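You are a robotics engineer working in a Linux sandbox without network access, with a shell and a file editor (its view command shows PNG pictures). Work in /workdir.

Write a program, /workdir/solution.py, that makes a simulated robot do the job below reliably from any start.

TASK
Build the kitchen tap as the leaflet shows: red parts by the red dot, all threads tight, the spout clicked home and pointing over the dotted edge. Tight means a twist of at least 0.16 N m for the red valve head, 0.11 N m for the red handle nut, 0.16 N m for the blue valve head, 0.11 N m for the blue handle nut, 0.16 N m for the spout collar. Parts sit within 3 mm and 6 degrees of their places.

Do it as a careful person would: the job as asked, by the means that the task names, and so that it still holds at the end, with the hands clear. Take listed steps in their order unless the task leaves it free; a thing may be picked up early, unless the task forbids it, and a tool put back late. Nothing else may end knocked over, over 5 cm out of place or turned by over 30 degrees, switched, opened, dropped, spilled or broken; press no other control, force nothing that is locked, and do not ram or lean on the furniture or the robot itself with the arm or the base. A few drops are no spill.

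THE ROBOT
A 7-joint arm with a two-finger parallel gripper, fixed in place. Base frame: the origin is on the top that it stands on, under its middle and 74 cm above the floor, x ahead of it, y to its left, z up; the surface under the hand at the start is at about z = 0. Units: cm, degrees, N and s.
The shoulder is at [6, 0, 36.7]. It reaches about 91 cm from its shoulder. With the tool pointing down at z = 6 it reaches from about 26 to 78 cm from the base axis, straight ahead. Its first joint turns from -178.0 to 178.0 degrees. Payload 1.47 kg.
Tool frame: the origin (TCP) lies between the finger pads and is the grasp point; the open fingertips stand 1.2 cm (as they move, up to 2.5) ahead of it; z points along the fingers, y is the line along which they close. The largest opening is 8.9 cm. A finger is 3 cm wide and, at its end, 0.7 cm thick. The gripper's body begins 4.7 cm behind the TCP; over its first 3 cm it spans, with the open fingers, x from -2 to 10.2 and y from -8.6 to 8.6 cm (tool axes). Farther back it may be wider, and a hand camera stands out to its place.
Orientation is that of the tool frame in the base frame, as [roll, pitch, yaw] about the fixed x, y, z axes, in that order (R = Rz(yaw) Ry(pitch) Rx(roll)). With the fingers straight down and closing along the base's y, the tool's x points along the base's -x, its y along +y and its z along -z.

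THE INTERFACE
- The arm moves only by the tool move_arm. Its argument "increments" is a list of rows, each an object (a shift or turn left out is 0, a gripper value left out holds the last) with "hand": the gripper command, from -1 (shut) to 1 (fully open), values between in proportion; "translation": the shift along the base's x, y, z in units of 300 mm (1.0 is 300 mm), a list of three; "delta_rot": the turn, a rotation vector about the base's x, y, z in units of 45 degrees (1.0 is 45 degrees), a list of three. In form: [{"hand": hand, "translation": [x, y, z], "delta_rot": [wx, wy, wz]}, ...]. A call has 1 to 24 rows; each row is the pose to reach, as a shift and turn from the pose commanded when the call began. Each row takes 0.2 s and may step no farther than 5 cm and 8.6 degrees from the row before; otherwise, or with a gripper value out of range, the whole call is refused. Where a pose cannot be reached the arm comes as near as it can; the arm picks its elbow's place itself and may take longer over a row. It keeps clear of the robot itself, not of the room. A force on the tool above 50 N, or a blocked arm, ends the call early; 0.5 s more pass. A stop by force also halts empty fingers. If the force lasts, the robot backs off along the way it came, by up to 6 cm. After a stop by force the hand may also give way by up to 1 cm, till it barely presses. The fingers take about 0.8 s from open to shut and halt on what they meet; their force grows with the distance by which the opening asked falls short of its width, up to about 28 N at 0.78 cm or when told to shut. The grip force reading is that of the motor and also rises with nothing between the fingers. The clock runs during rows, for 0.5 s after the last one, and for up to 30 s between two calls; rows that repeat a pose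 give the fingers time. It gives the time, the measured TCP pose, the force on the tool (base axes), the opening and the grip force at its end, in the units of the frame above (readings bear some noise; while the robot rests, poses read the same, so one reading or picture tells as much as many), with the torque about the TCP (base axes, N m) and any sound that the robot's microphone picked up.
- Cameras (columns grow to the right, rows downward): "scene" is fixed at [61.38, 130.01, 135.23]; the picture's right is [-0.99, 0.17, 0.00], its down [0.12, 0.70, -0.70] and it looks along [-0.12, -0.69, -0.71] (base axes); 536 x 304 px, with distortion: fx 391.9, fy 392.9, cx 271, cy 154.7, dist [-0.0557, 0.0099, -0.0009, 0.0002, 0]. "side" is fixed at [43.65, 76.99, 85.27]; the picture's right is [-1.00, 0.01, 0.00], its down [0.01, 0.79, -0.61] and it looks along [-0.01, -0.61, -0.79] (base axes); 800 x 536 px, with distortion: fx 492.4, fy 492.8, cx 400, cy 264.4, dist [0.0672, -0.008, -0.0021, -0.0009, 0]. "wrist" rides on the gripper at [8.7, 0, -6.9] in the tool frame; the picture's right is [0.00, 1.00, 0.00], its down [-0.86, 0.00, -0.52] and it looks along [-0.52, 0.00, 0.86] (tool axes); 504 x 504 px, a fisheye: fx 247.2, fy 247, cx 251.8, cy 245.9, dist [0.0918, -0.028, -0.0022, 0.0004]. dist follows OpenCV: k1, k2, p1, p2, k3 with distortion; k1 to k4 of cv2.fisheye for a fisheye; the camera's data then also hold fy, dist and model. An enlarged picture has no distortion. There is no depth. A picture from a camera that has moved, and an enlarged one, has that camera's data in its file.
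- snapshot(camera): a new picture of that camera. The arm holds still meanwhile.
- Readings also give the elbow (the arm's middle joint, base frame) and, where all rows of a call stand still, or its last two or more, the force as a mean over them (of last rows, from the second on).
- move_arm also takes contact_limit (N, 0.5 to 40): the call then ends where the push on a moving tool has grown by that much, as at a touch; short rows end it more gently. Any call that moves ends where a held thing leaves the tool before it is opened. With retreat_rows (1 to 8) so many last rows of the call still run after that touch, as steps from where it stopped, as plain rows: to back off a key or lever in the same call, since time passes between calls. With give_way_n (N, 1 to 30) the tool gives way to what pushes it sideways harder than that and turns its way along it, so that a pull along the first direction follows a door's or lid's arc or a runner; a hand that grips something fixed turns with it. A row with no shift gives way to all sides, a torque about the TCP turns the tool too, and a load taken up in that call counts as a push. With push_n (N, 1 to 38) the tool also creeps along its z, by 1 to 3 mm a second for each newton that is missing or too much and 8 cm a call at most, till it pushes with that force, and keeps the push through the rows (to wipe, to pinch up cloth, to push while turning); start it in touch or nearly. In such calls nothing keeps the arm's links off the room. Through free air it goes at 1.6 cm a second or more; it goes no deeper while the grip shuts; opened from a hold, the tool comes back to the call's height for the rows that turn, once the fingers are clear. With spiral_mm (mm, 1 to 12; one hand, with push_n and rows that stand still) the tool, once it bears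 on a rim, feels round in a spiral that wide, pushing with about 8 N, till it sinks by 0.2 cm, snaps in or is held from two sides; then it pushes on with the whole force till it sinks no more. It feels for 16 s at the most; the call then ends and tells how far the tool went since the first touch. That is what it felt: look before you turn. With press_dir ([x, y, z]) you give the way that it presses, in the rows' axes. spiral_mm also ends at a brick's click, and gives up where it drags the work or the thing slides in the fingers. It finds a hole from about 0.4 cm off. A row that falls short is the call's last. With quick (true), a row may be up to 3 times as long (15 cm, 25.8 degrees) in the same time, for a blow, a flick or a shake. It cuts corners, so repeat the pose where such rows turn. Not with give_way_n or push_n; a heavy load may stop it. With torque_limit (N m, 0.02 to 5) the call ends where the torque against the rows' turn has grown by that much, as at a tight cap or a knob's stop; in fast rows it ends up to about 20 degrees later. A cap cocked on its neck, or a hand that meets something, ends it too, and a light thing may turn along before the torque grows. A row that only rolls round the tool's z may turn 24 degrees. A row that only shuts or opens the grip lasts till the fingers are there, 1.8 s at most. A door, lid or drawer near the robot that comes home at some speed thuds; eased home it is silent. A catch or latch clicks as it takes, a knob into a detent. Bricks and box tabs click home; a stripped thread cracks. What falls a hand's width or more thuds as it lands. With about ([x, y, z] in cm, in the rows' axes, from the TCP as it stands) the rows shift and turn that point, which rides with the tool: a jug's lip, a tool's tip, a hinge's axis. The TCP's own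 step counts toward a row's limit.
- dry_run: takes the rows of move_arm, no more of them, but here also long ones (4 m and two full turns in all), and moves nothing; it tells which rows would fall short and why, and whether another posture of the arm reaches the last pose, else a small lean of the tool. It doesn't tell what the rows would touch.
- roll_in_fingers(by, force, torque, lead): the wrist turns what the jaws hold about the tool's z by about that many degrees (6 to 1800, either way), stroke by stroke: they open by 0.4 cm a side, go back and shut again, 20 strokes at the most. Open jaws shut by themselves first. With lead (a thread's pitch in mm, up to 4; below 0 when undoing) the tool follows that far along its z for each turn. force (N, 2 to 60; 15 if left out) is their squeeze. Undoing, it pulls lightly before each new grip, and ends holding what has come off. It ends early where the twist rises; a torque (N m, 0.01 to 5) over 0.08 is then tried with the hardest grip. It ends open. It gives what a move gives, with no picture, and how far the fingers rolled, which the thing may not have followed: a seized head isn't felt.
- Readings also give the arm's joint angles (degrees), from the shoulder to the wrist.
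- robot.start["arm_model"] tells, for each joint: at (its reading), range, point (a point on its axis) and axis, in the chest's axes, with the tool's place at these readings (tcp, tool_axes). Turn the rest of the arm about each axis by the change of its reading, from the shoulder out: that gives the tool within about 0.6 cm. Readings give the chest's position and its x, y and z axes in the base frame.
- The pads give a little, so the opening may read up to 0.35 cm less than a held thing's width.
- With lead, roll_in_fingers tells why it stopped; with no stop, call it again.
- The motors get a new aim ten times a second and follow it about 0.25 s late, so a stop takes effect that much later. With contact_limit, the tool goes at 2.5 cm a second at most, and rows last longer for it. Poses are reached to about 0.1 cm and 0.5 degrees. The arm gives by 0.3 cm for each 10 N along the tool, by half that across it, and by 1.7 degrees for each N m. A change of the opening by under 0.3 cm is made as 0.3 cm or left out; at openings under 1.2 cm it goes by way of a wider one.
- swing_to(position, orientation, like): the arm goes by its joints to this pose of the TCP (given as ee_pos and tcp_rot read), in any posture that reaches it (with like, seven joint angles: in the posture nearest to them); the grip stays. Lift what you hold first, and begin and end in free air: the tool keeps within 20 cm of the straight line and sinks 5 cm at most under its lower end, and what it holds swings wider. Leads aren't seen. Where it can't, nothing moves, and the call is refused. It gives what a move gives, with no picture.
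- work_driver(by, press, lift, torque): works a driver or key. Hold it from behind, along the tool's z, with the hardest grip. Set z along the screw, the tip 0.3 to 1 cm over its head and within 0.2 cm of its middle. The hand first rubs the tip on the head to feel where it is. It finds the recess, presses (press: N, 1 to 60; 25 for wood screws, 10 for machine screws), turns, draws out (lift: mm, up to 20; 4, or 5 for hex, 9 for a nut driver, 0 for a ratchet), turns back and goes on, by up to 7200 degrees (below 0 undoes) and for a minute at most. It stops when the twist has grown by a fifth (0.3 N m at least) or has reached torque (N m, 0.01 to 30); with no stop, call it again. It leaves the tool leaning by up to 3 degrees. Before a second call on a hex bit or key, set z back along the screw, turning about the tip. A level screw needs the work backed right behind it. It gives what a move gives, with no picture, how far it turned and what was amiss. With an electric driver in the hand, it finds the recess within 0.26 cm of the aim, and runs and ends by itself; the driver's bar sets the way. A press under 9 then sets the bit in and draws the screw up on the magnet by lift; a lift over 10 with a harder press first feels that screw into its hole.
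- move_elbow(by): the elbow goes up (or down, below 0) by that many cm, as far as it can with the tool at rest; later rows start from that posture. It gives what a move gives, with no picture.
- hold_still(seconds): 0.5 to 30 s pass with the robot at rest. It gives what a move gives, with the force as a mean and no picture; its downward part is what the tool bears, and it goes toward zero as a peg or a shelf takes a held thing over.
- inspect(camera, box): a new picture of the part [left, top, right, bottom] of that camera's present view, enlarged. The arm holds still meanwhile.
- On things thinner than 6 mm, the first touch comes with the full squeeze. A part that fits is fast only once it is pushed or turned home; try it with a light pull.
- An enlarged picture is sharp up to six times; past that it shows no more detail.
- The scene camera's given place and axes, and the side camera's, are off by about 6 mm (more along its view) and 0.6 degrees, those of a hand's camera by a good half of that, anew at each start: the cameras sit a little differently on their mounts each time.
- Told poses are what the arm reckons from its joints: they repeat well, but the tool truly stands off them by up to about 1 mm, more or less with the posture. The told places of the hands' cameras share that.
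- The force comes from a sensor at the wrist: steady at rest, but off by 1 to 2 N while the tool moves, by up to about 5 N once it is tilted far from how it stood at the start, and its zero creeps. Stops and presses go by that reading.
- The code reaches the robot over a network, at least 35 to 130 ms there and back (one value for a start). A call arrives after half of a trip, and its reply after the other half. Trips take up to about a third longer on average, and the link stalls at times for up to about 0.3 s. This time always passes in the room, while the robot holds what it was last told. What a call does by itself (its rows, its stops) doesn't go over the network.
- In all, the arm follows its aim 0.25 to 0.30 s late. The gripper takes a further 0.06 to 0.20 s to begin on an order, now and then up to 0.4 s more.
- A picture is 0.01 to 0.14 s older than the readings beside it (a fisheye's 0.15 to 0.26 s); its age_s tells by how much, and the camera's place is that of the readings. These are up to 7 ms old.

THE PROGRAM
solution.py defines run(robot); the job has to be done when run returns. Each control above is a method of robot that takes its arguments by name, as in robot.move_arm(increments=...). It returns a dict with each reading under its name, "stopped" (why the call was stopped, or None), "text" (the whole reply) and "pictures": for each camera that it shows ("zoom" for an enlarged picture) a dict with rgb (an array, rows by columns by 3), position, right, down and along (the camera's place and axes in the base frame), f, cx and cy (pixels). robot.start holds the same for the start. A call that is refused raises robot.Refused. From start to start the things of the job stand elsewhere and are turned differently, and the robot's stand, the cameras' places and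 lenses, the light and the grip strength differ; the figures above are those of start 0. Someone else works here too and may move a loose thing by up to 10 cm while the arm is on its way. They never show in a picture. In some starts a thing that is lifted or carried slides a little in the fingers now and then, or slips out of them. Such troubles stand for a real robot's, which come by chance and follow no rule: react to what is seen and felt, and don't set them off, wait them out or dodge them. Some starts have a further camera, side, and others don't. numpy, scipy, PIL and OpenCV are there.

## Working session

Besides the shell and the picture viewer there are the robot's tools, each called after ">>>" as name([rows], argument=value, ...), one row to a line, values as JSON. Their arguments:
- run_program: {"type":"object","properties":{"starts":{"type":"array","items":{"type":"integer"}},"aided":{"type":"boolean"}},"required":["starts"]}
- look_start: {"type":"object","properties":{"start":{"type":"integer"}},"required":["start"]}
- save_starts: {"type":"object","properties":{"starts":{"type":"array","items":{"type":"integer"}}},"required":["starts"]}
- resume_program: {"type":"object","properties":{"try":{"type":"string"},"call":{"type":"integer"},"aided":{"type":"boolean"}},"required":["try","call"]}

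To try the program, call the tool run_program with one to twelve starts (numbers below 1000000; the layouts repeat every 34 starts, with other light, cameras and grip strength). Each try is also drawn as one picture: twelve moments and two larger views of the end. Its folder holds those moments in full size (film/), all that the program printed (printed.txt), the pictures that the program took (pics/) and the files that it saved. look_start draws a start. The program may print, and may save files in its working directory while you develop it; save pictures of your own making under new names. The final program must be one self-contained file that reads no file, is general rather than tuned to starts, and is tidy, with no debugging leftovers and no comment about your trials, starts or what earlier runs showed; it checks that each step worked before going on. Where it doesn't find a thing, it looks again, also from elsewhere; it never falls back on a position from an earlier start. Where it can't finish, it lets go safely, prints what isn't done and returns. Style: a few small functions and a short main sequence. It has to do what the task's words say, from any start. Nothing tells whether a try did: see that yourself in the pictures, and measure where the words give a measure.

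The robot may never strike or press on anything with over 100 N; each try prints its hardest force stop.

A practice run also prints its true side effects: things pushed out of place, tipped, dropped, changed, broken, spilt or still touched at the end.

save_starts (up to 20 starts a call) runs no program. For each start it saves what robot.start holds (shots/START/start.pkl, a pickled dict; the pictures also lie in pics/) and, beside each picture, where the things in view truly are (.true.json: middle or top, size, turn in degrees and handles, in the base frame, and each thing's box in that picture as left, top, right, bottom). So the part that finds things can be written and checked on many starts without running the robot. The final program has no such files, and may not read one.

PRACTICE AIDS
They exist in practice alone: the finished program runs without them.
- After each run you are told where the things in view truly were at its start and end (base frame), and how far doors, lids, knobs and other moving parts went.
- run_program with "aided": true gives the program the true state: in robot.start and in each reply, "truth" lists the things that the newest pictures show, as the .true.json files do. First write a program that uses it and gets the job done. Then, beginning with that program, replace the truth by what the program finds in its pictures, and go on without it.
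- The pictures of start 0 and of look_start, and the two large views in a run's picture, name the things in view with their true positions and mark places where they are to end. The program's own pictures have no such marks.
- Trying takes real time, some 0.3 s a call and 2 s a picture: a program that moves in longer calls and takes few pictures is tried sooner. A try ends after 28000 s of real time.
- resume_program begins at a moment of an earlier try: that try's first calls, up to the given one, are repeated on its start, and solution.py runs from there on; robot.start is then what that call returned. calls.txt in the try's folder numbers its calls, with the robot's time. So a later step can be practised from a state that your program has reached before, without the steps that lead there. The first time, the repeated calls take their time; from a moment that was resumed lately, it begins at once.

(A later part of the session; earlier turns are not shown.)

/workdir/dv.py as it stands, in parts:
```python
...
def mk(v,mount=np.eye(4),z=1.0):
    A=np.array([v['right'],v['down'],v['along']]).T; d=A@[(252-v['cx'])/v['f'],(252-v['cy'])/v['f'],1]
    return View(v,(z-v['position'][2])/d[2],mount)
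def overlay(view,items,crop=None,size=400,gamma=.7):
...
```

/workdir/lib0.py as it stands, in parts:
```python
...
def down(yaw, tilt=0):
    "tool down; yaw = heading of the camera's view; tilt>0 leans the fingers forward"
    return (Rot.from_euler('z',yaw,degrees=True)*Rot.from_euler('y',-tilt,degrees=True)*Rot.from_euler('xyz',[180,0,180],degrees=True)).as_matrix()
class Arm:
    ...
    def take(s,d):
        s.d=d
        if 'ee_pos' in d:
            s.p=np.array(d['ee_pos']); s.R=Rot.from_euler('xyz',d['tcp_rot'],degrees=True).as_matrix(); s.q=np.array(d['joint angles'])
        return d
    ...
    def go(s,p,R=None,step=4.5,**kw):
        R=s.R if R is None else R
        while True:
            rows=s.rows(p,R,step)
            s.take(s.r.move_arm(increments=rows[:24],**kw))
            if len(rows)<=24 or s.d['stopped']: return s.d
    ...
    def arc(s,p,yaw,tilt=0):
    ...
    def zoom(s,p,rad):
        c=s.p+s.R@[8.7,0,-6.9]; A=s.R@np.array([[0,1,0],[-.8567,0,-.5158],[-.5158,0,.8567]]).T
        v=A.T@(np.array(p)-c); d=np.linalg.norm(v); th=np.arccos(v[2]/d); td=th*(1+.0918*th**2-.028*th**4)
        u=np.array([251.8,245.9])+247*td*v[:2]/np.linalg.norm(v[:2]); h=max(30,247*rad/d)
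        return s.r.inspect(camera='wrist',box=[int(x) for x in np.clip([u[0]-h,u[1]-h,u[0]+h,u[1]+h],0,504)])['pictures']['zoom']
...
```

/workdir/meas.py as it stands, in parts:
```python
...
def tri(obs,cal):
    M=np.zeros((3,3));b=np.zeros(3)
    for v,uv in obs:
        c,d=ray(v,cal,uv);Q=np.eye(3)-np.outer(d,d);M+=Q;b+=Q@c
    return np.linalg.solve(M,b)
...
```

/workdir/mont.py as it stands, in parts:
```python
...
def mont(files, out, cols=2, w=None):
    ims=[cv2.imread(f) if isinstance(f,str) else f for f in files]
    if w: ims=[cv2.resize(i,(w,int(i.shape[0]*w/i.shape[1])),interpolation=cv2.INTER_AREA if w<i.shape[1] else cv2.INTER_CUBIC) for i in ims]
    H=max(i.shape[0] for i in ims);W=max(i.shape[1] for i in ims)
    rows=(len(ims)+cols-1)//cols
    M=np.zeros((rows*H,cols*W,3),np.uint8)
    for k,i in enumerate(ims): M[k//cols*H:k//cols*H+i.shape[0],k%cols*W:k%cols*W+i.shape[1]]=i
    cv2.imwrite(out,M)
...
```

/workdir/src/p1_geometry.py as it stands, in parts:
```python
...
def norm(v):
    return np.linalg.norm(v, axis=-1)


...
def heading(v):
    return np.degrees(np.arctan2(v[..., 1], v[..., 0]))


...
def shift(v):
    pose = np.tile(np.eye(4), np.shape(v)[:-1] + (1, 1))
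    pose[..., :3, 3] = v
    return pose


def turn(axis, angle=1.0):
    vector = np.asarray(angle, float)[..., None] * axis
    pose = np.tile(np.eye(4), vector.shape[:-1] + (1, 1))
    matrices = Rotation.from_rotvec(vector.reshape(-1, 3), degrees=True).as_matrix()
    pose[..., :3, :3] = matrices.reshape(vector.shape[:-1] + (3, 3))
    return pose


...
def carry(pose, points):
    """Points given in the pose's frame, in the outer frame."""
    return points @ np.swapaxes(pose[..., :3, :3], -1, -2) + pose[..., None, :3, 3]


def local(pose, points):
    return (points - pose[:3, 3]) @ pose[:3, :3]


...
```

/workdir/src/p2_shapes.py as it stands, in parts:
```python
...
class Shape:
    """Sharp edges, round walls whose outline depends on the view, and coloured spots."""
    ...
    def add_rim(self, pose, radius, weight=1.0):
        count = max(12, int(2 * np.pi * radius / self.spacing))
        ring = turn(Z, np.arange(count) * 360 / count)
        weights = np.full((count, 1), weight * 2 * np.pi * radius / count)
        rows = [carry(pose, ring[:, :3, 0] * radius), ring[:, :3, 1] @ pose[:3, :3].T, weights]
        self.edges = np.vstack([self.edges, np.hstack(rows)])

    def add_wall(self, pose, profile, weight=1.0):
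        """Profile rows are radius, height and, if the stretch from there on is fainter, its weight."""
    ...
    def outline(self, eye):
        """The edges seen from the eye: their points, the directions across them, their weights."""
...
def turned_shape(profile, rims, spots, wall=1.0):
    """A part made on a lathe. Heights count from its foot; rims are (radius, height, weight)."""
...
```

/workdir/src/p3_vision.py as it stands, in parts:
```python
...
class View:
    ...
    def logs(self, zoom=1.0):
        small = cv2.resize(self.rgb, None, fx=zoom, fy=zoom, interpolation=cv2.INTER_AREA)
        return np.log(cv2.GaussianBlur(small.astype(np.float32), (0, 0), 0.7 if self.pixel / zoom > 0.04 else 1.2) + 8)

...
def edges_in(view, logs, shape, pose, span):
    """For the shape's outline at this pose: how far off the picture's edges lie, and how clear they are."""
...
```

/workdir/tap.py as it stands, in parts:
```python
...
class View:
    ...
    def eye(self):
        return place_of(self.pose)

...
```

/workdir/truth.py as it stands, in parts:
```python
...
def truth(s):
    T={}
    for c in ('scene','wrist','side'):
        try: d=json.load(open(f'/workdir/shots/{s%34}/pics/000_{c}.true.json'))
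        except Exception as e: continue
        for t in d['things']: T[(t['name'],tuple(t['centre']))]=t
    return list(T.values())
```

```bash
cd /workdir && cat lib0.py && cat meas.py && cat truth.py && cat mont.py && cat runs/006_start0/solution.py
```

```text
import numpy as np, time
from scipy.spatial.transform import Rotation as Rot
def down(yaw, tilt=0):
    "tool down; yaw = heading of the camera's view; tilt>0 leans the fingers forward"
    return (Rot.from_euler('z',yaw,degrees=True)*Rot.from_euler('y',-tilt,degrees=True)*Rot.from_euler('xyz',[180,0,180],degrees=True)).as_matrix()
class Arm:
    def __init__(s,robot):
        s.r=robot; s.hand=1.0; s.take(robot.start)
    def take(s,d):
        s.d=d
        if 'ee_pos' in d:
            s.p=np.array(d['ee_pos']); s.R=Rot.from_euler('xyz',d['tcp_rot'],degrees=True).as_matrix(); s.q=np.array(d['joint angles'])
        return d
    def rows(s,p,R,step=4.5,turn=8):
        dp=np.array(p)-s.p; w=Rot.from_matrix(R@s.R.T).as_rotvec(degrees=True)
        n=int(max(1,np.ceil(np.linalg.norm(dp)/step),np.ceil(np.linalg.norm(w)/turn)))
        return [dict(hand=s.hand,translation=(dp*k/n/30).tolist(),delta_rot=(w*k/n/45).tolist()) for k in range(1,n+1)]
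    def go(s,p,R=None,step=4.5,**kw):
        R=s.R if R is None else R
        while True:
            rows=s.rows(p,R,step)
            s.take(s.r.move_arm(increments=rows[:24],**kw))
            if len(rows)<=24 or s.d['stopped']: return s.d
    def grip(s,w):
        s.hand=float(np.clip(w/8.9*2-1,-1,1))
        return s.take(s.r.move_arm(increments=[dict(hand=s.hand)]))
    def swing(s,p,R,like=None):
        kw={} if like is None else dict(like=list(map(float,like)))
        return s.take(s.r.swing_to(position=list(map(float,p)),orientation=Rot.from_matrix(R).as_euler('xyz',degrees=True).tolist(),**kw))
    def arc(s,p,yaw,tilt=0):
        "move round the first joint's axis; yaw is the heading of the camera's view"
        B=np.array([6.,0])
        wrap=lambda a:(a+180)%360-180
        def pol(p): d=np.array(p[:2])-B; return np.hypot(*d),np.degrees(np.arctan2(d[1],d[0]))
        r0,a0=pol(s.p); r1,a1=pol(p)
        y0=np.degrees(np.arctan2(s.R[1,1],s.R[0,1]))-90
        t0=np.degrees(np.arcsin(np.clip(s.R[:2,2]@[np.cos(np.radians(y0)),np.sin(np.radians(y0))],-1,1)))
        rel0=wrap(y0-a0-180)
        if abs(rel0)>120 and np.sign(rel0)==np.sign(s.q[6]): rel0-=360*np.sign(rel0)
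        rel1=wrap(yaw-a1-180)
        A=np.array([r0,a0,s.p[2],rel0,t0]); Z=np.array([r1,a1,p[2],rel1,tilt])
        D=Z-A
        n=int(max(2,np.ceil(np.linalg.norm([D[0],D[2],np.radians(D[1])*max(r0,r1)])/4.3),np.ceil(np.hypot(D[1]+D[3],D[4])/8)))
        P=[]
        for k in range(1,n+1):
            r,a,z,rel,t=A+D*k/n
            P.append((np.array([6+r*np.cos(np.radians(a)),r*np.sin(np.radians(a)),z]),down(a+rel+180,t)))
        P+=[P[-1]]*2
        p0,R0=s.p,s.R
        for i in range(0,len(P),20):
            rows=[dict(hand=s.hand,translation=((q-p0)/30).tolist(),delta_rot=(Rot.from_matrix(R@R0.T).as_rotvec(degrees=True)/45).tolist()) for q,R in P[i:i+20]]
            s.take(s.r.move_arm(increments=rows)); p0,R0=P[i:i+20][-1]
            if s.d['stopped']: print('stopped',s.d['stopped']); break
        if np.linalg.norm(s.p-p)>0.3: print('short',p,s.p,s.q)
    def zoom(s,p,rad):
        c=s.p+s.R@[8.7,0,-6.9]; A=s.R@np.array([[0,1,0],[-.8567,0,-.5158],[-.5158,0,.8567]]).T
        v=A.T@(np.array(p)-c); d=np.linalg.norm(v); th=np.arccos(v[2]/d); td=th*(1+.0918*th**2-.028*th**4)
        u=np.array([251.8,245.9])+247*td*v[:2]/np.linalg.norm(v[:2]); h=max(30,247*rad/d)
        return s.r.inspect(camera='wrist',box=[int(x) for x in np.clip([u[0]-h,u[1]-h,u[0]+h,u[1]+h],0,504)])['pictures']['zoom']
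    def fish(s,p):
        c=s.p+s.R@[8.7,0,-6.9]; A=s.R@np.array([[0,1,0],[-.8567,0,-.5158],[-.5158,0,.8567]]).T
        v=A.T@(np.array(p)-c); d=np.linalg.norm(v); th=np.arccos(v[2]/d); td=th*(1+.0918*th**2-.028*th**4)
        return np.array([251.8,245.9])+247*td*v[:2]/np.linalg.norm(v[:2]),d,np.degrees(np.arccos((c[2]-p[2])/d))
import pickle,sys,cv2,numpy as np
from scipy.optimize import least_squares
from scipy.spatial.transform import Rotation as Rot
from scipy.ndimage import map_coordinates
from mont import mont
def cam(v,cal):
    A=np.array([v['right'],v['down'],v['along']]).T
    return v['position']+A@cal[:3], A@Rot.from_rotvec(cal[3:6]).as_matrix()
def proj(v,cal,P):
    c,A=cam(v,cal); q=(P-c)@A
    return q[...,:2]/q[...,2:]*v['f']+[v['cx'],v['cy']]
def ray(v,cal,uv):
    c,A=cam(v,cal); d=A@np.array([(uv[0]-v['cx'])/v['f'],(uv[1]-v['cy'])/v['f'],1]); return c,d/np.linalg.norm(d)
def tri(obs,cal):
    M=np.zeros((3,3));b=np.zeros(3)
    for v,uv in obs:
        c,d=ray(v,cal,uv);Q=np.eye(3)-np.outer(d,d);M+=Q;b+=Q@c
    return np.linalg.solve(M,b)
def onplane(v,cal,uv,z):
    c,d=ray(v,cal,uv); return c+d*(z-c[2])/d[2]
def logim(v,s=1.2):
    if ('L',s) not in v: v['L',s]=cv2.GaussianBlur(np.log(v['rgb'].astype(np.float32)+12),(0,0),s)
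    return v['L',s]
def samp(L,uv): 
    sh=uv.shape[:-1]; u=uv.reshape(-1,2)
    return np.stack([map_coordinates(L[...,k],[u[:,1],u[:,0]],order=1,mode='nearest') for k in range(3)],-1).reshape(*sh,3)
def circ(c,r,n=72,ax=None):
    t=np.linspace(0,2*np.pi,n,endpoint=False)
    P=r*np.stack([np.cos(t),np.sin(t),0*t],1)
    if ax is not None: P=Rot.align_vectors([ax],[[0,0,1]])[0].apply(P)
    return np.array(c)+P
def edges(v,uv,w):
    T=np.roll(uv,-1,0)-np.roll(uv,1,0); N=np.stack([T[:,1],-T[:,0]],1); N/=np.linalg.norm(N,axis=1)[:,None]
    s=np.arange(-w,w+.01,.5); I=samp(logim(v),uv[:,None]+s[None,:,None]*N[:,None])
    g=np.linalg.norm(np.gradient(I,axis=1),axis=2); k=np.clip(g.argmax(1),1,len(s)-2); i=np.arange(len(k))
    a,b,c=g[i,k-1],g[i,k],g[i,k+1]; d=np.clip(.5*(a-c)/(a-2*b+c-1e-9),-1,1)
    ok=(uv>2).all(1)&(uv<501).all(1)&(b>0.01)
    return uv+(s[k]+d*.5)[:,None]*N,N,ok
def lock(v,uv,rng=30,scales=(1,)):
    T=np.roll(uv,-1,0)-np.roll(uv,1,0); N=np.stack([T[:,1],-T[:,0]],1); N/=np.linalg.norm(N,axis=1)[:,None]
    L=logim(v,1.5); gy,gx=np.gradient(L,axis=(0,1)); best=None
    S=np.stack(np.meshgrid(np.arange(-rng,rng+1),np.arange(-rng,rng+1)),-1).reshape(-1,2)
    for s in scales:
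        u=uv.mean(0)+(uv-uv.mean(0))*s
        I=np.clip(np.round(u[None]+S[:,None]).astype(int),0,503)
        g=np.linalg.norm(gx[I[...,1],I[...,0]]*N[:,0,None]+gy[I[...,1],I[...,0]]*N[:,1,None],axis=2)
        sc=(g/(g+.1)).mean(1); k=sc.argmax()
        if best is None or sc[k]>best[0]: best=(sc[k],u+S[k],s)
    return best
import json,pickle,numpy as np
def truth(s):
    T={}
    for c in ('scene','wrist','side'):
        try: d=json.load(open(f'/workdir/shots/{s%34}/pics/000_{c}.true.json'))
        except Exception as e: continue
        for t in d['things']: T[(t['name'],tuple(t['centre']))]=t
    return list(T.values())
import sys, cv2, numpy as np
def mont(files, out, cols=2, w=None):
    ims=[cv2.imread(f) if isinstance(f,str) else f for f in files]
    if w: ims=[cv2.resize(i,(w,int(i.shape[0]*w/i.shape[1])),interpolation=cv2.INTER_AREA if w<i.shape[1] else cv2.INTER_CUBIC) for i in ims]
    H=max(i.shape[0] for i in ims);W=max(i.shape[1] for i in ims)
    rows=(len(ims)+cols-1)//cols
    M=np.zeros((rows*H,cols*W,3),np.uint8)
    for k,i in enumerate(ims): M[k//cols*H:k//cols*H+i.shape[0],k%cols*W:k%cols*W+i.shape[1]]=i
    cv2.imwrite(out,M)
if __name__=='__main__':
    mont(sys.argv[4:],sys.argv[1],int(sys.argv[2]),int(sys.argv[3]) or None)
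import sys,os,time,pickle,re
sys.path.insert(0,'/workdir')
from lib0 import *
from truth import truth
def run(robot):
    s=int(re.search(r'start(\d+)',os.getcwd()).group(1)); T=truth(s)
    g=np.array([t['centre'][:2] for t in T if t['name']=='fibre gasket']); o=g.mean(0)
    b=np.array([t['centre'][:2] for t in T if t['name']=='blue handle nut'])[0]
    U=np.linalg.svd(g-o)[2][0]
    if U@(o-b)<0:U=-U
    W=np.array([-U[1],U[0]]); O=o-29.6*U-15.1*W
    at=lambda u,v,z: np.r_[O+u*U+v*W,z]
    a=Arm(robot); log=open('log.txt','w'); out=[]; t0=time.time()
    def keep(z,name):
        z.update(name=name,p=a.p,R=a.R,q=a.q); out.append(z)
    def natural(p): return np.degrees(np.arctan2(p[1],p[0]-6))+180
    a.go([a.p[0],a.p[1],38])
    us=[-44,-22,0,22,44]
    if np.linalg.norm(at(44,5,0)-a.p)<np.linalg.norm(at(-44,5,0)-a.p): us=us[::-1]
    for u in us:
        p=at(u,3,38); d=p[:2]-[6,0]; r=np.linalg.norm(d); p[:2]=[6,0]+d/r*np.clip(r+2,30,60)
        a.arc(p,natural(p)); a.take(robot.hold_still(seconds=1))
        keep(robot.snapshot(camera='wrist')['pictures']['wrist'],'wide')
        for tu in (-42,-14,14,42):
            for tv in (-4,22):
                uv,d,ang=a.fish(at(tu,tv,0))
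                if ang<48 and np.linalg.norm(uv-250)<235 and uv[1]<300:
                    keep(a.zoom(at(tu,tv,0),19),'tile')
        print(u,a.p,a.q,len(out),a.d['clock'],time.time()-t0,file=log,flush=True)
    hv=np.degrees(np.arctan2(W[1],W[0])); nat=natural(at(0,0,0))
    for rel,tilt,z in ((0,0,24),(-85,15,22),(85,-15,22),(0,0,15)):
        y=nat+rel; R=down(y,tilt); look=R@[-.35,0,.94]
        c=at(0,0,8)-look*(z-1); p=c-R@[8.7,0,-6.9]
        a.arc(p,y,tilt); a.take(robot.hold_still(seconds=1.5))
        keep(a.zoom(at(0,0,4),15),'body')
        for u in (-9,0,9): keep(a.zoom(at(u,0,7),4.5),'sock')
        print(rel,a.p,a.q,len(out),a.d['clock'],time.time()-t0,file=log,flush=True)
    pickle.dump(dict(views=out,O=O,U=U),open('views.pkl','wb'))
```

View /workdir/start0/pics/000_side.png

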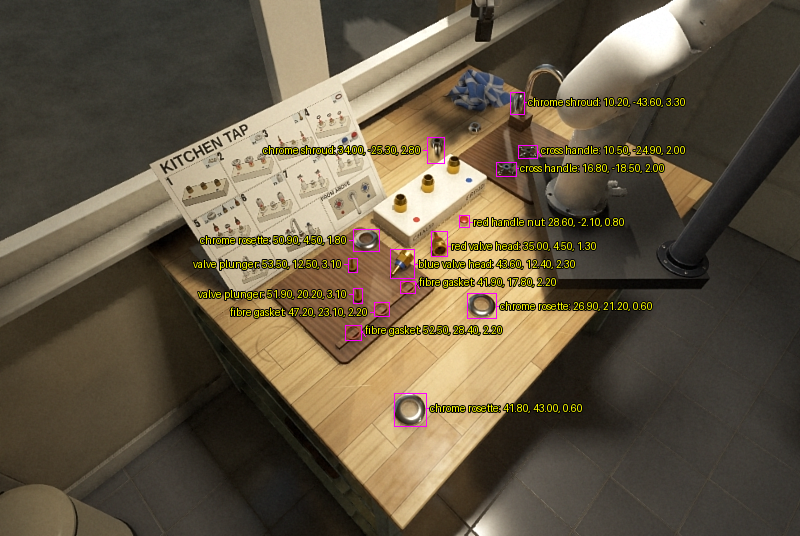

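```bash
cd /workdir && python3 -c "
from dv import *
V=pickle.load(open('runs/005_start0/views.pkl','rb'))
print(type(V),len(V))
ims=[]
for i,v in enumerate(V):
    im=cv2.resize(v['rgb'][...,::-1],(200,200),interpolation=cv2.INTER_AREA).copy(); cv2.putText(im,str(i),(3,15),0,.5,(0,255,255),1); ims.append(im)
mont(ims,'pics/m.png',9)
for t in truth(0): print(t)
"
```

```text
<class 'list'> 51
{'name': 'chrome rosette', 'centre': [41.8, 43.0, 0.6], 'size': [5.6, 5.6, 1.1], 'yaw': 83.0, 'tilt': 0, 'foot_top_z': [0.0, 1.1], 'box': [394, 393, 426, 426]}
{'name': 'fibre gasket', 'centre': [52.5, 28.4, 2.2], 'size': [3.0, 3.0, 0.3], 'yaw': -135.0, 'tilt': 0, 'foot_top_z': [2.0, 2.3], 'box': [345, 325, 361, 340]}
{'name': 'chrome rosette', 'centre': [26.9, 21.2, 0.6], 'size': [5.6, 5.6, 1.1], 'yaw': 96.0, 'tilt': 0, 'foot_top_z': [0.0, 1.1], 'box': [467, 293, 496, 318]}
{'name': 'fibre gasket', 'centre': [47.2, 23.1, 2.2], 'size': [3.0, 3.0, 0.3], 'yaw': -135.0, 'tilt': 0, 'foot_top_z': [2.0, 2.3], 'box': [374, 302, 389, 316]}
{'name': 'chrome rosette', 'centre': [50.9, 4.5, 1.8], 'size': [5.6, 5.6, 1.1], 'yaw': 82.0, 'tilt': 0, 'foot_top_z': [1.2, 2.3], 'box': [353, 229, 379, 251]}
{'name': 'fibre gasket', 'centre': [41.9, 17.8, 2.2], 'size': [3.0, 3.0, 0.3], 'yaw': -135.0, 'tilt': 0, 'foot_top_z': [2.0, 2.3], 'box': [400, 281, 415, 293]}
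{'name': 'valve plunger', 'centre': [53.5, 12.5, 3.1], 'size': [1.7, 1.7, 3.8], 'yaw': -144.0, 'tilt': 0, 'foot_top_z': [1.2, 5.0], 'box': [348, 258, 357, 272]}
{'name': 'chrome shroud', 'centre': [34.0, -25.3, 2.8], 'size': [4.3, 4.3, 5.5], 'yaw': -157.0, 'tilt': 0, 'foot_top_z': [0.0, 5.5], 'box': [427, 137, 444, 163]}
{'name': 'cross handle', 'centre': [16.8, -18.5, 2.0], 'size': [5.8, 5.8, 1.6], 'yaw': -135.0, 'tilt': 0, 'foot_top_z': [1.2, 2.8], 'box': [496, 162, 516, 176]}
{'name': 'valve plunger', 'centre': [51.9, 20.2, 3.1], 'size': [1.7, 1.7, 3.8], 'yaw': -166.0, 'tilt': 0, 'foot_top_z': [1.2, 5.0], 'box': [353, 288, 362, 303]}
{'name': 'chrome shroud', 'centre': [10.2, -43.6, 3.3], 'size': [4.3, 4.3, 5.5], 'yaw': 42.0, 'tilt': 21, 'foot_top_z': [-0.3, 7.0], 'box': [510, 92, 524, 114]}
{'name': 'cross handle', 'centre': [10.5, -24.9, 2.0], 'size': [5.8, 5.8, 1.6], 'yaw': -135.0, 'tilt': 0, 'foot_top_z': [1.2, 2.8], 'box': [518, 145, 537, 158]}
{'name': 'red valve head', 'centre': [35.0, 4.5, 1.3], 'size': [3.2, 3.2, 6.6], 'yaw': -82.0, 'tilt': 98, 'foot_top_z': [-0.8, 3.3], 'box': [431, 231, 447, 256]}
{'name': 'red handle nut', 'centre': [28.6, -2.1, 0.8], 'size': [2.3, 2.2, 1.6], 'yaw': -2.0, 'tilt': 0, 'foot_top_z': [0.0, 1.6], 'box': [459, 215, 469, 227]}
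{'name': 'blue valve head', 'centre': [43.6, 12.4, 2.3], 'size': [3.2, 3.2, 6.6], 'yaw': 52.0, 'tilt': 106, 'foot_top_z': [-0.1, 4.8], 'box': [390, 249, 414, 278]}
{'name': 'blue handle nut', 'centre': [6.4, -18.0, 2.0], 'size': [2.3, 2.2, 1.6], 'yaw': -135.0, 'tilt': 0, 'foot_top_z': [1.2, 2.8]}
```

View /workdir/pics/m.png

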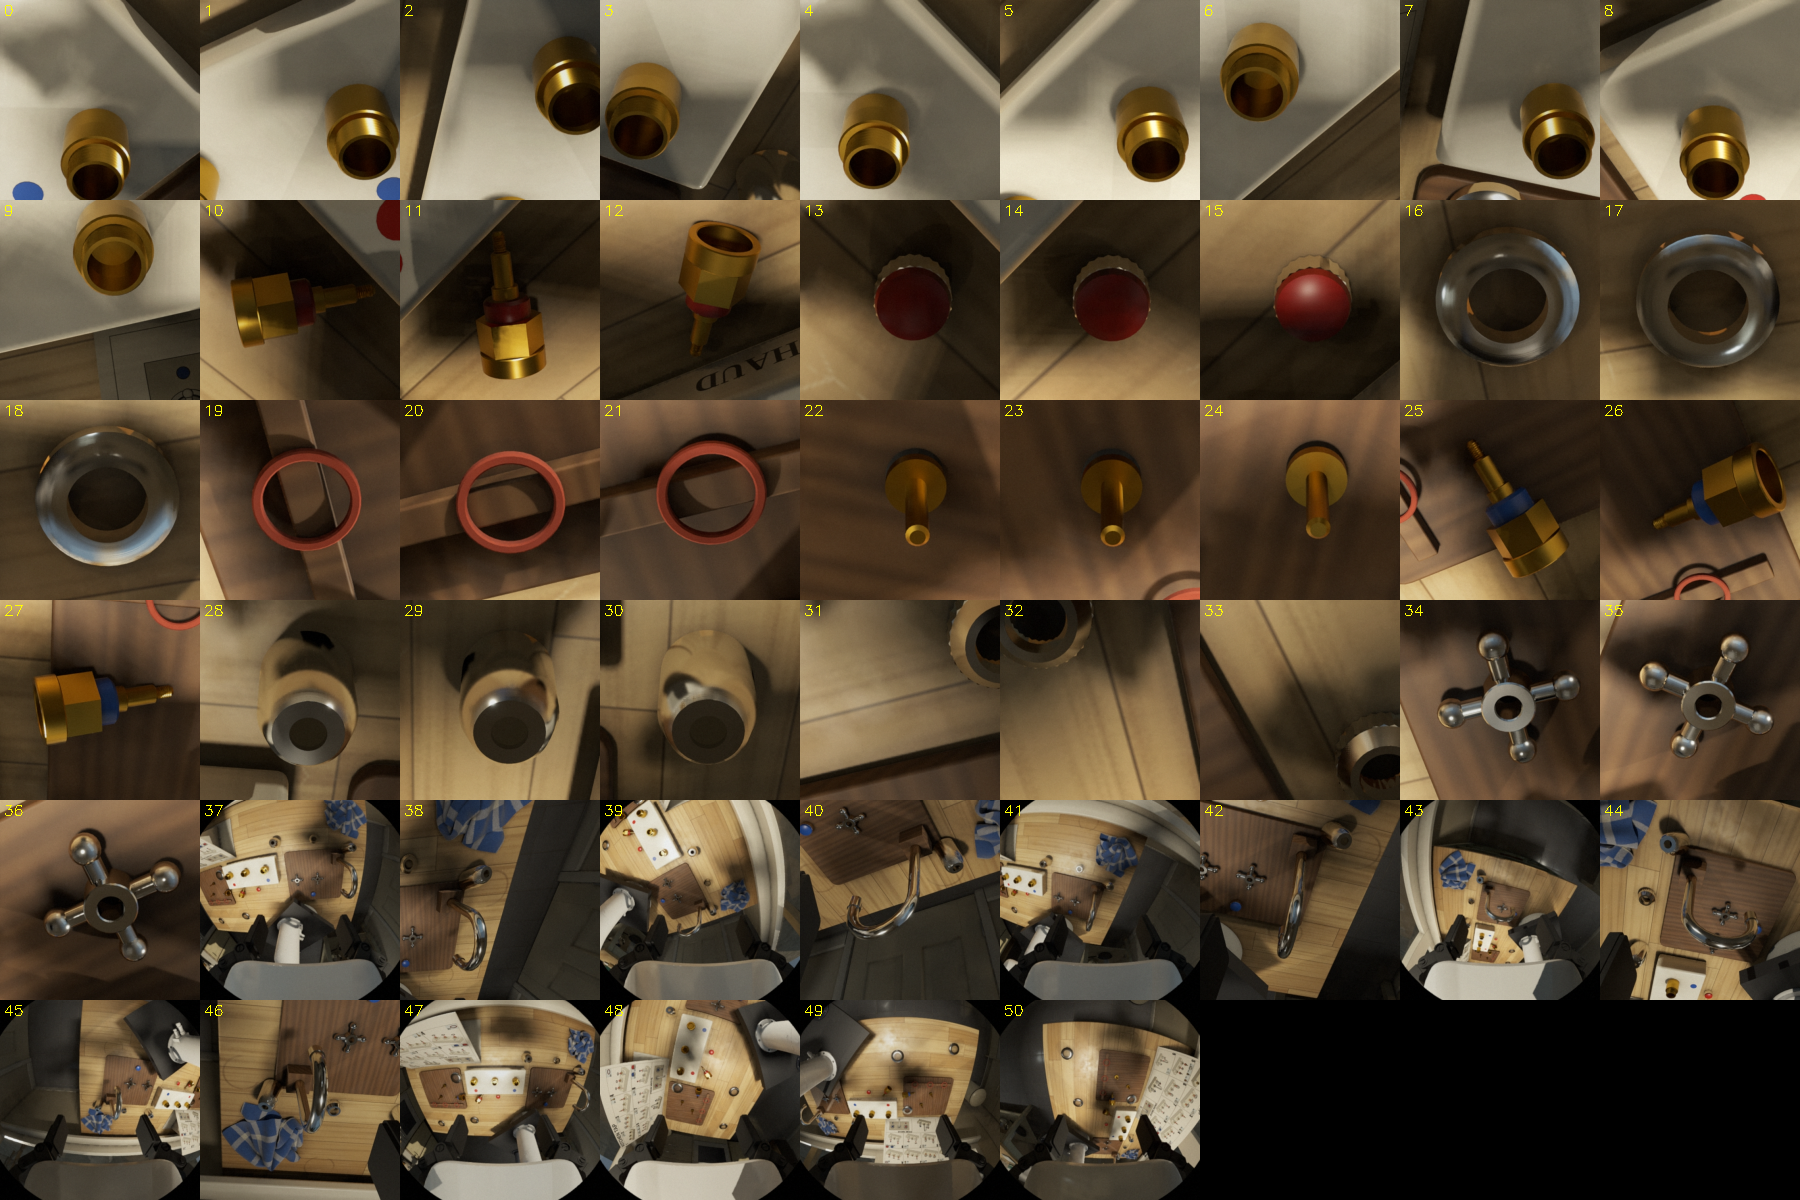

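```bash
cd /workdir && cat > solution.py <<'E'
import sys,os,time,pickle,re
sys.path.insert(0,'/workdir')
from lib0 import *
def run(robot):
    a=Arm(robot); out=[]
    def keep(z,name):
        z.update(name=name,p=a.p,R=a.R,q=a.q); out.append(z)
    def natural(p): return np.degrees(np.arctan2(p[1],p[0]-6))+180
    def view(t,yaw,tilt,dist,rad,name,look=(-.35,0,.94)):
        R=down(yaw,tilt); c=np.array(t)-R@look*dist; p=c-R@[8.7,0,-6.9]
        a.arc(p,yaw,tilt); a.take(robot.hold_still(seconds=1.5))
        for r in rad: keep(a.zoom(np.array(t),r),name)
    c=[22.9,-36.2,1.0]; n=natural(c)
    a.arc([24,-34,30],n)
    view(c,n,0,20,[3],'collar'); view(c,n+60,15,20,[3],'collar'); view(c,n+40,35,20,[3],'collar'); view(c,n,-15,20,[3],'collar')
    a.go(a.p+[0,0,20])
    s=[7,-34,11]
    view(s,190,25,36,[13],'spout'); view(s,215,40,34,[13],'spout')
    for t in ([9,-38.5,5],[9,-38.5,12],[6,-35,19],[2,-30,15]): keep(a.zoom(np.array(t),5),'spout')
    view(s,160,35,34,[13],'spout')
    for t in ([9,-38.5,5],[9,-38.5,12],[6,-35,19],[2,-30,15]): keep(a.zoom(np.array(t),5),'spout')
    a.go(a.p+[0,0,10])
    view(s,100,10,38,[13],'spout'); view(s,60,20,38,[13],'spout')
    pickle.dump(out,open('views.pkl','wb'))
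E
```

```text
(no output)
```

>>> run_program(starts=[0])

```text
start 0: the program ran to its end; ended at 49 s after 38 calls; force stops 0; side effects: none; picture: runs/009_start0/film.png
truly, at the start (base frame, cm): chrome rosette middle [41.8, 43.0, 0.6], turned 83.0 degrees; fibre gasket middle [52.5, 28.4, 2.2], turned -135.0 degrees; chrome rosette middle [26.9, 21.2, 0.6], turned 96.0 degrees; fibre gasket middle [47.2, 23.1, 2.2], turned -135.0 degrees; chrome rosette middle [50.9, 4.5, 1.8], turned 82.0 degrees; fibre gasket middle [41.9, 17.8, 2.2], turned -135.0 degrees; valve plunger middle [53.5, 12.5, 3.1], turned -144.0 degrees; chrome shroud middle [34.0, -25.3, 2.8], turned -157.0 degrees; cross handle middle [16.8, -18.5, 2.0], turned -135.0 degrees; valve plunger middle [51.9, 20.2, 3.1], turned -166.0 degrees; chrome shroud middle [10.2, -43.6, 3.3], turned 42.0 degrees; cross handle middle [10.5, -24.9, 2.0], turned -135.0 degrees; red valve head middle [35.0, 4.5, 1.3], turned -82.0 degrees; red handle nut middle [28.6, -2.1, 0.8], turned -2.0 degrees; blue valve head middle [43.6, 12.4, 2.3], turned 52.0 degrees; blue handle nut middle [6.4, -18.0, 2.0], turned -135.0 degrees
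truly, at the end (base frame, cm): chrome rosette middle [41.8, 43.0, 0.6], turned 83.0 degrees; fibre gasket middle [52.5, 28.4, 2.2], turned -135.0 degrees; chrome rosette middle [26.9, 21.2, 0.6], turned 96.0 degrees; fibre gasket middle [47.2, 23.1, 2.2], turned -135.0 degrees; chrome rosette middle [50.9, 4.5, 1.8], turned 82.0 degrees; fibre gasket middle [41.9, 17.8, 2.2], turned -135.0 degrees; valve plunger middle [53.5, 12.5, 3.1], turned -144.0 degrees; chrome shroud middle [34.0, -25.3, 2.8], turned -157.0 degrees; cross handle middle [16.8, -18.5, 2.0], turned -135.0 degrees; valve plunger middle [51.9, 20.2, 3.1], turned -166.0 degrees; chrome shroud middle [10.2, -43.6, 3.3], turned 42.0 degrees; cross handle middle [10.5, -24.9, 2.0], turned -135.0 degrees; red valve head middle [35.0, 4.5, 1.3], turned -82.0 degrees; red handle nut middle [28.6, -2.1, 0.8], turned -2.0 degrees; blue valve head middle [43.6, 12.4, 2.3], turned 52.0 degrees; blue handle nut middle [6.4, -18.0, 2.0], turned -135.0 degrees
```

```bash
cd /workdir && cat runs/009_start0/printed.txt; python3 -c "
from dv import *
V=pickle.load(open('runs/009_start0/views.pkl','rb'))
ims=[]
for i,v in enumerate(V):
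    im=(255*(v['rgb'][...,::-1]/255.)**.7).astype(np.uint8).copy(); cv2.putText(im,str(i),(3,15),0,.5,(0,255,255),1); ims.append(im)
mont(ims,'pics/m.png',5,380)
"
```

```text
(no output)
```

View /workdir/pics/m.png

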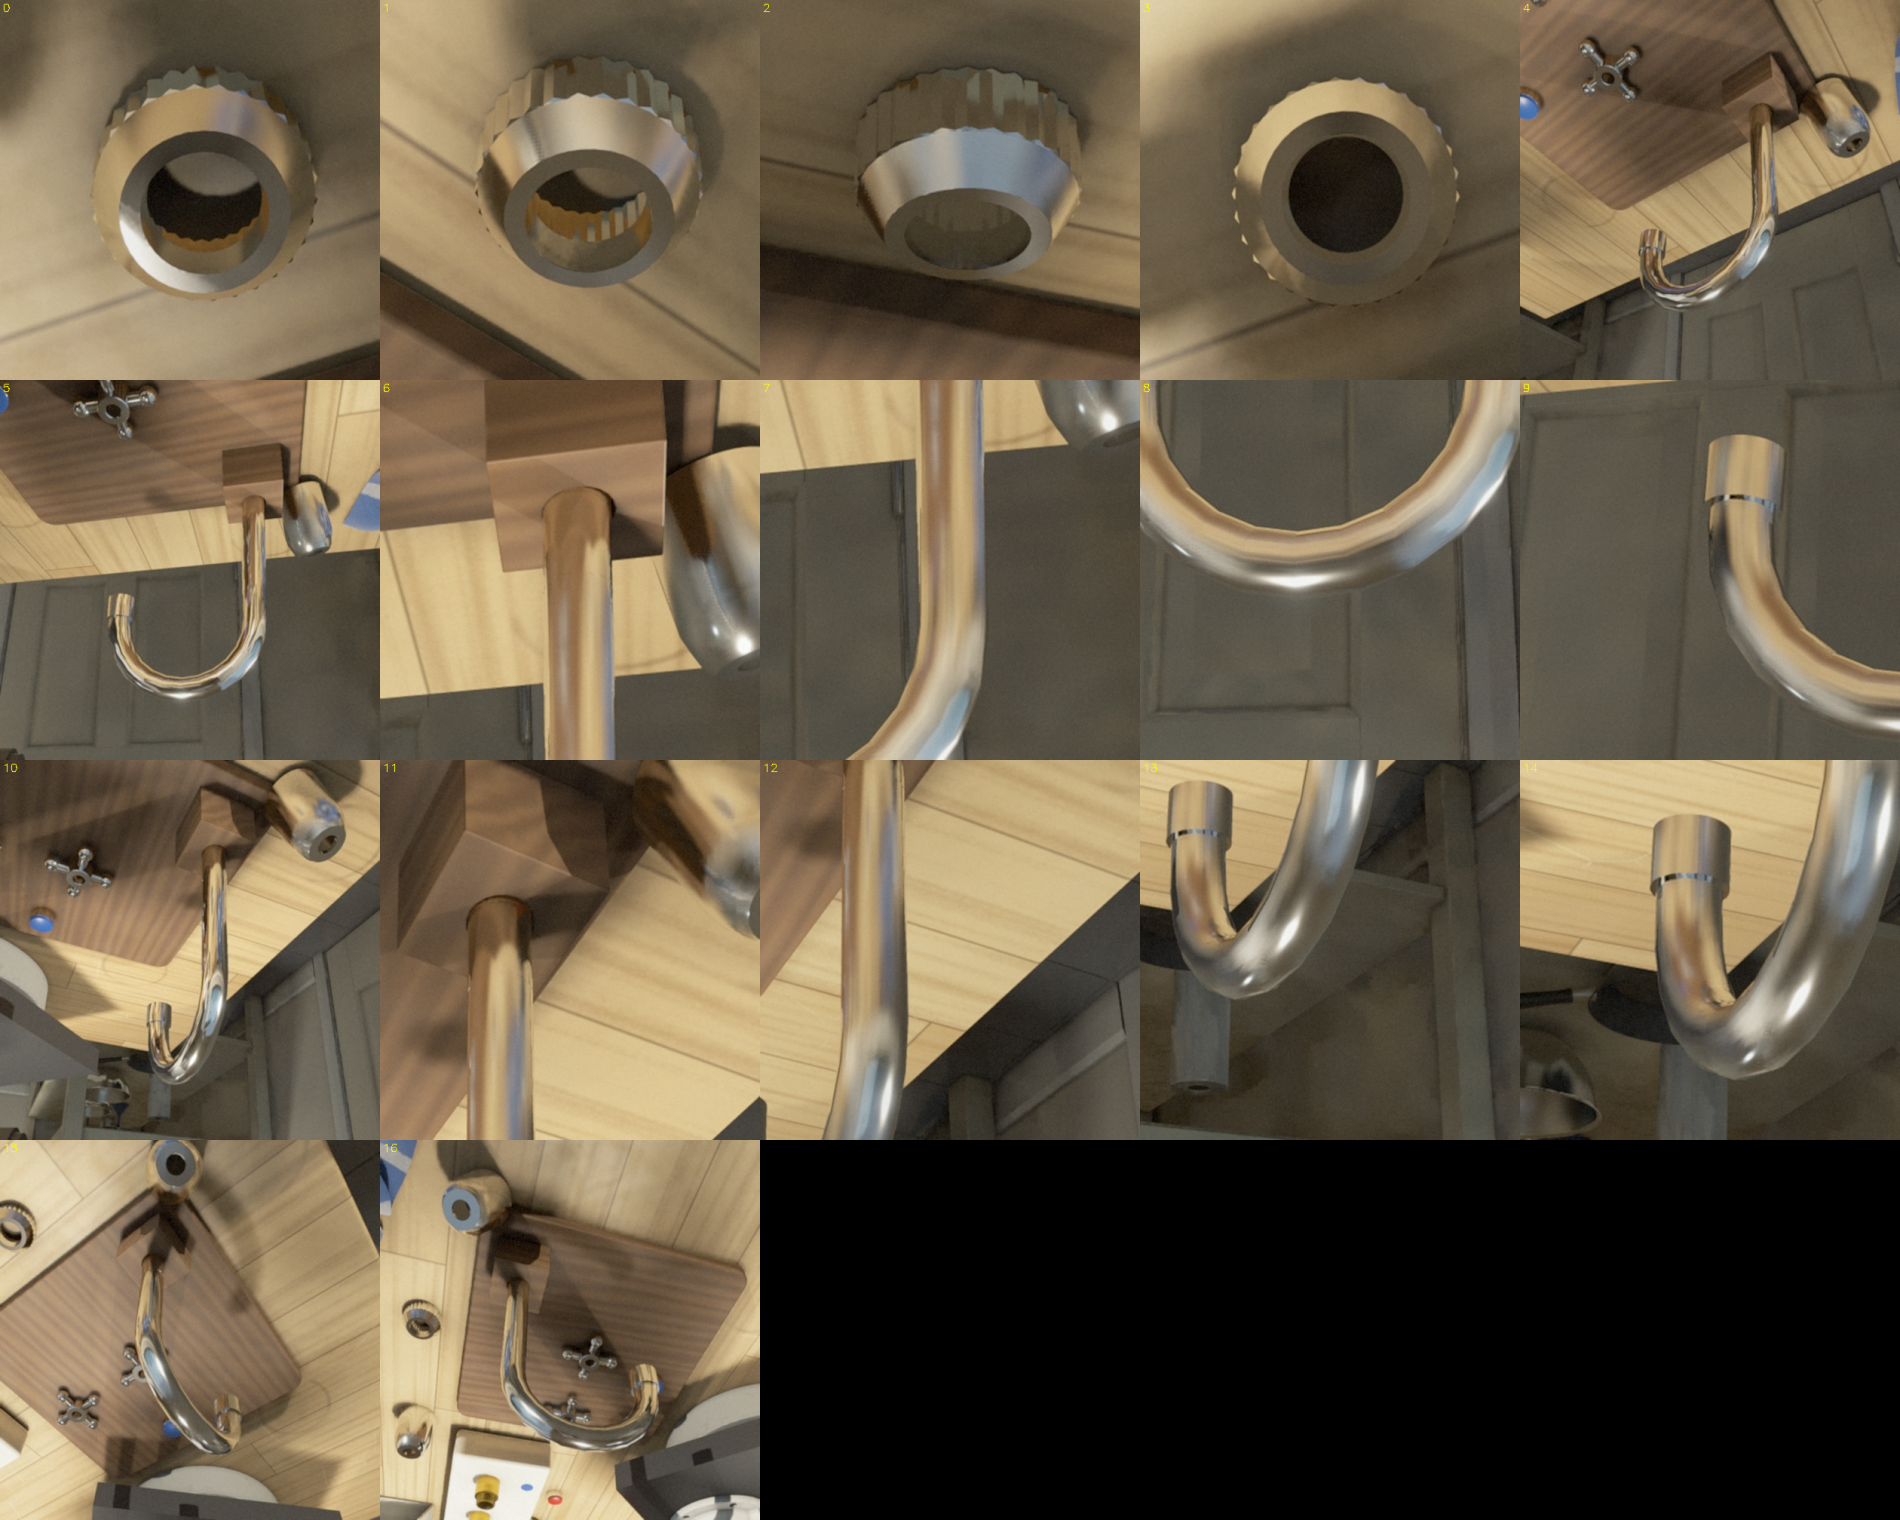

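```bash
cd /workdir && cat >> dv.py <<'E'
def mount(s):
    x=np.load(f'/workdir/cal{s}.npy'); return shift(x[:3])@turn(np.degrees(x[3:6]))
def parfit(make,x0,views,spans,free=None):
    "make(x)->(shape,pose); fits x by edges"
    x=np.array(x0,float); logs=[v.logs() for v in views]
    from scipy.spatial import cKDTree
    for span in spans:
        sh,pose=make(x); J=[];r=[];W=[]
        alt=[make(x+0.02*np.eye(len(x))[k]) for k in range(len(x))]
        for v,L in zip(views,logs):
            p,a,w,o,c=edges_in(v,L,sh,pose,span)
            if len(p)==0: continue
            cols=[]
            for s2,p2 in alt:
                q=carry(p2,s2.outline(local(p2,v.eye))[0]); d,i=cKDTree(q).query(p)
                cols.append(np.clip(((q[i]-p)*a).sum(1)/0.02,-2,2)*(d<.15))
            J.append(np.array(cols).T); r.append(o); W.append(w*c)
        J=np.vstack(J);r=np.hstack(r);W=np.hstack(W); st=np.zeros(len(x))
        for _ in range(5):
            T=J.T*W/(1+((r-J@st)/(span/3))**2); st=np.linalg.solve(T@J+.02*np.eye(len(x)),T@r)
        x+=st
    return x
E
cat > /tmp/t1.py <<'E'
from dv import *
V=pickle.load(open('runs/009_start0/views.pkl','rb')); M=mount(0)
vs=[mk(v,M) for v in V[:4]]
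def make(x):
    X0,Y0,z0,R,h1,r2,H,rb,hb=x
    s=turned_shape([(1.2,0),(R,0),(R,h1),(r2,H),(rb,H),(rb,hb),(1.2,hb)],[(rb,H,1),(r2,H,1),(R,h1,.5),(R,0,.5),(rb,hb,.5)],[],.5)
    return s,shift([X0,Y0,z0+H/2])
x=parfit(make,[22.9,-36.2,0,1.7,1.2,1.25,2,.9,1.2],vs,[.25,.2,.15,.1,.06,.04,.04]); print(x)
ims=[overlay(v,[make(x)]) for v in vs]
vs=[mk(v,M,12) for v in V[4:]]
def make(x):
    X0,Y0,yaw,r,zs,R,rc,z1,z2,zb=x
    s=Shape(0.2); s.add_wall(np.eye(4),[(r,zb+.5),(r,zs)])
    for a in np.arange(0,180,7.5):
        s.add_wall(shift([R,0,zs])@turn(Y,a+3.75)@shift([-R,0,0]),[(r,-.3),(r,.3)])
    s.add_wall(shift([2*R,0,0]),[(rc,z1),(rc,z2)]); s.add_rim(shift([2*R,0,z1]),rc,.5); s.add_rim(shift([2*R,0,z2]),rc,.5); s.add_rim(shift([0,0,zb]),r+.05,.5)
    return s,shift([X0,Y0,0])@turn(Z,yaw*10)
import meas
cal=np.load('cal0.npy'); k=504/380
P=lambda *o: meas.tri([(V[i],(np.array(u)-[i%5*380,i//5*380])*k) for i,u in o],cal)
b=P((6,(578,512)),(11,(500,918))); e=P((9,(1744,505)),(14,(1691,885))); print(b,e)
print('block',P((6,(489,460)),(11,(465,830))),P((6,(666,440)),(11,(606,880))),P((6,(503,570)),(11,(399,950))))
d=e-b
x=parfit(make,[b[0],b[1],heading(d)/10,.8,e[2]+.5,norm(d[:2])/2,.9,e[2]-1.6,e[2],b[2]],vs,[.5,.4,.3,.2,.15,.1,.06,.06]); print(x)
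ims+=[overlay(vs[i],[make(x)]) for i in (0,1,2,4,5,6,10,12)]
mont(ims,'pics/m.png',4)
E
PYTHONPATH=/workdir python3 /tmp/t1.py
```

```text
Traceback (most recent call last):
  File "/tmp/t1.py", line 1, in <module>
    from dv import *
  File "/workdir/dv.py", line 3, in <module>
    from tap import *
  File "/workdir/tap.py", line 9, in <module>
    import cv2
ModuleNotFoundError: No module named 'cv2'
```

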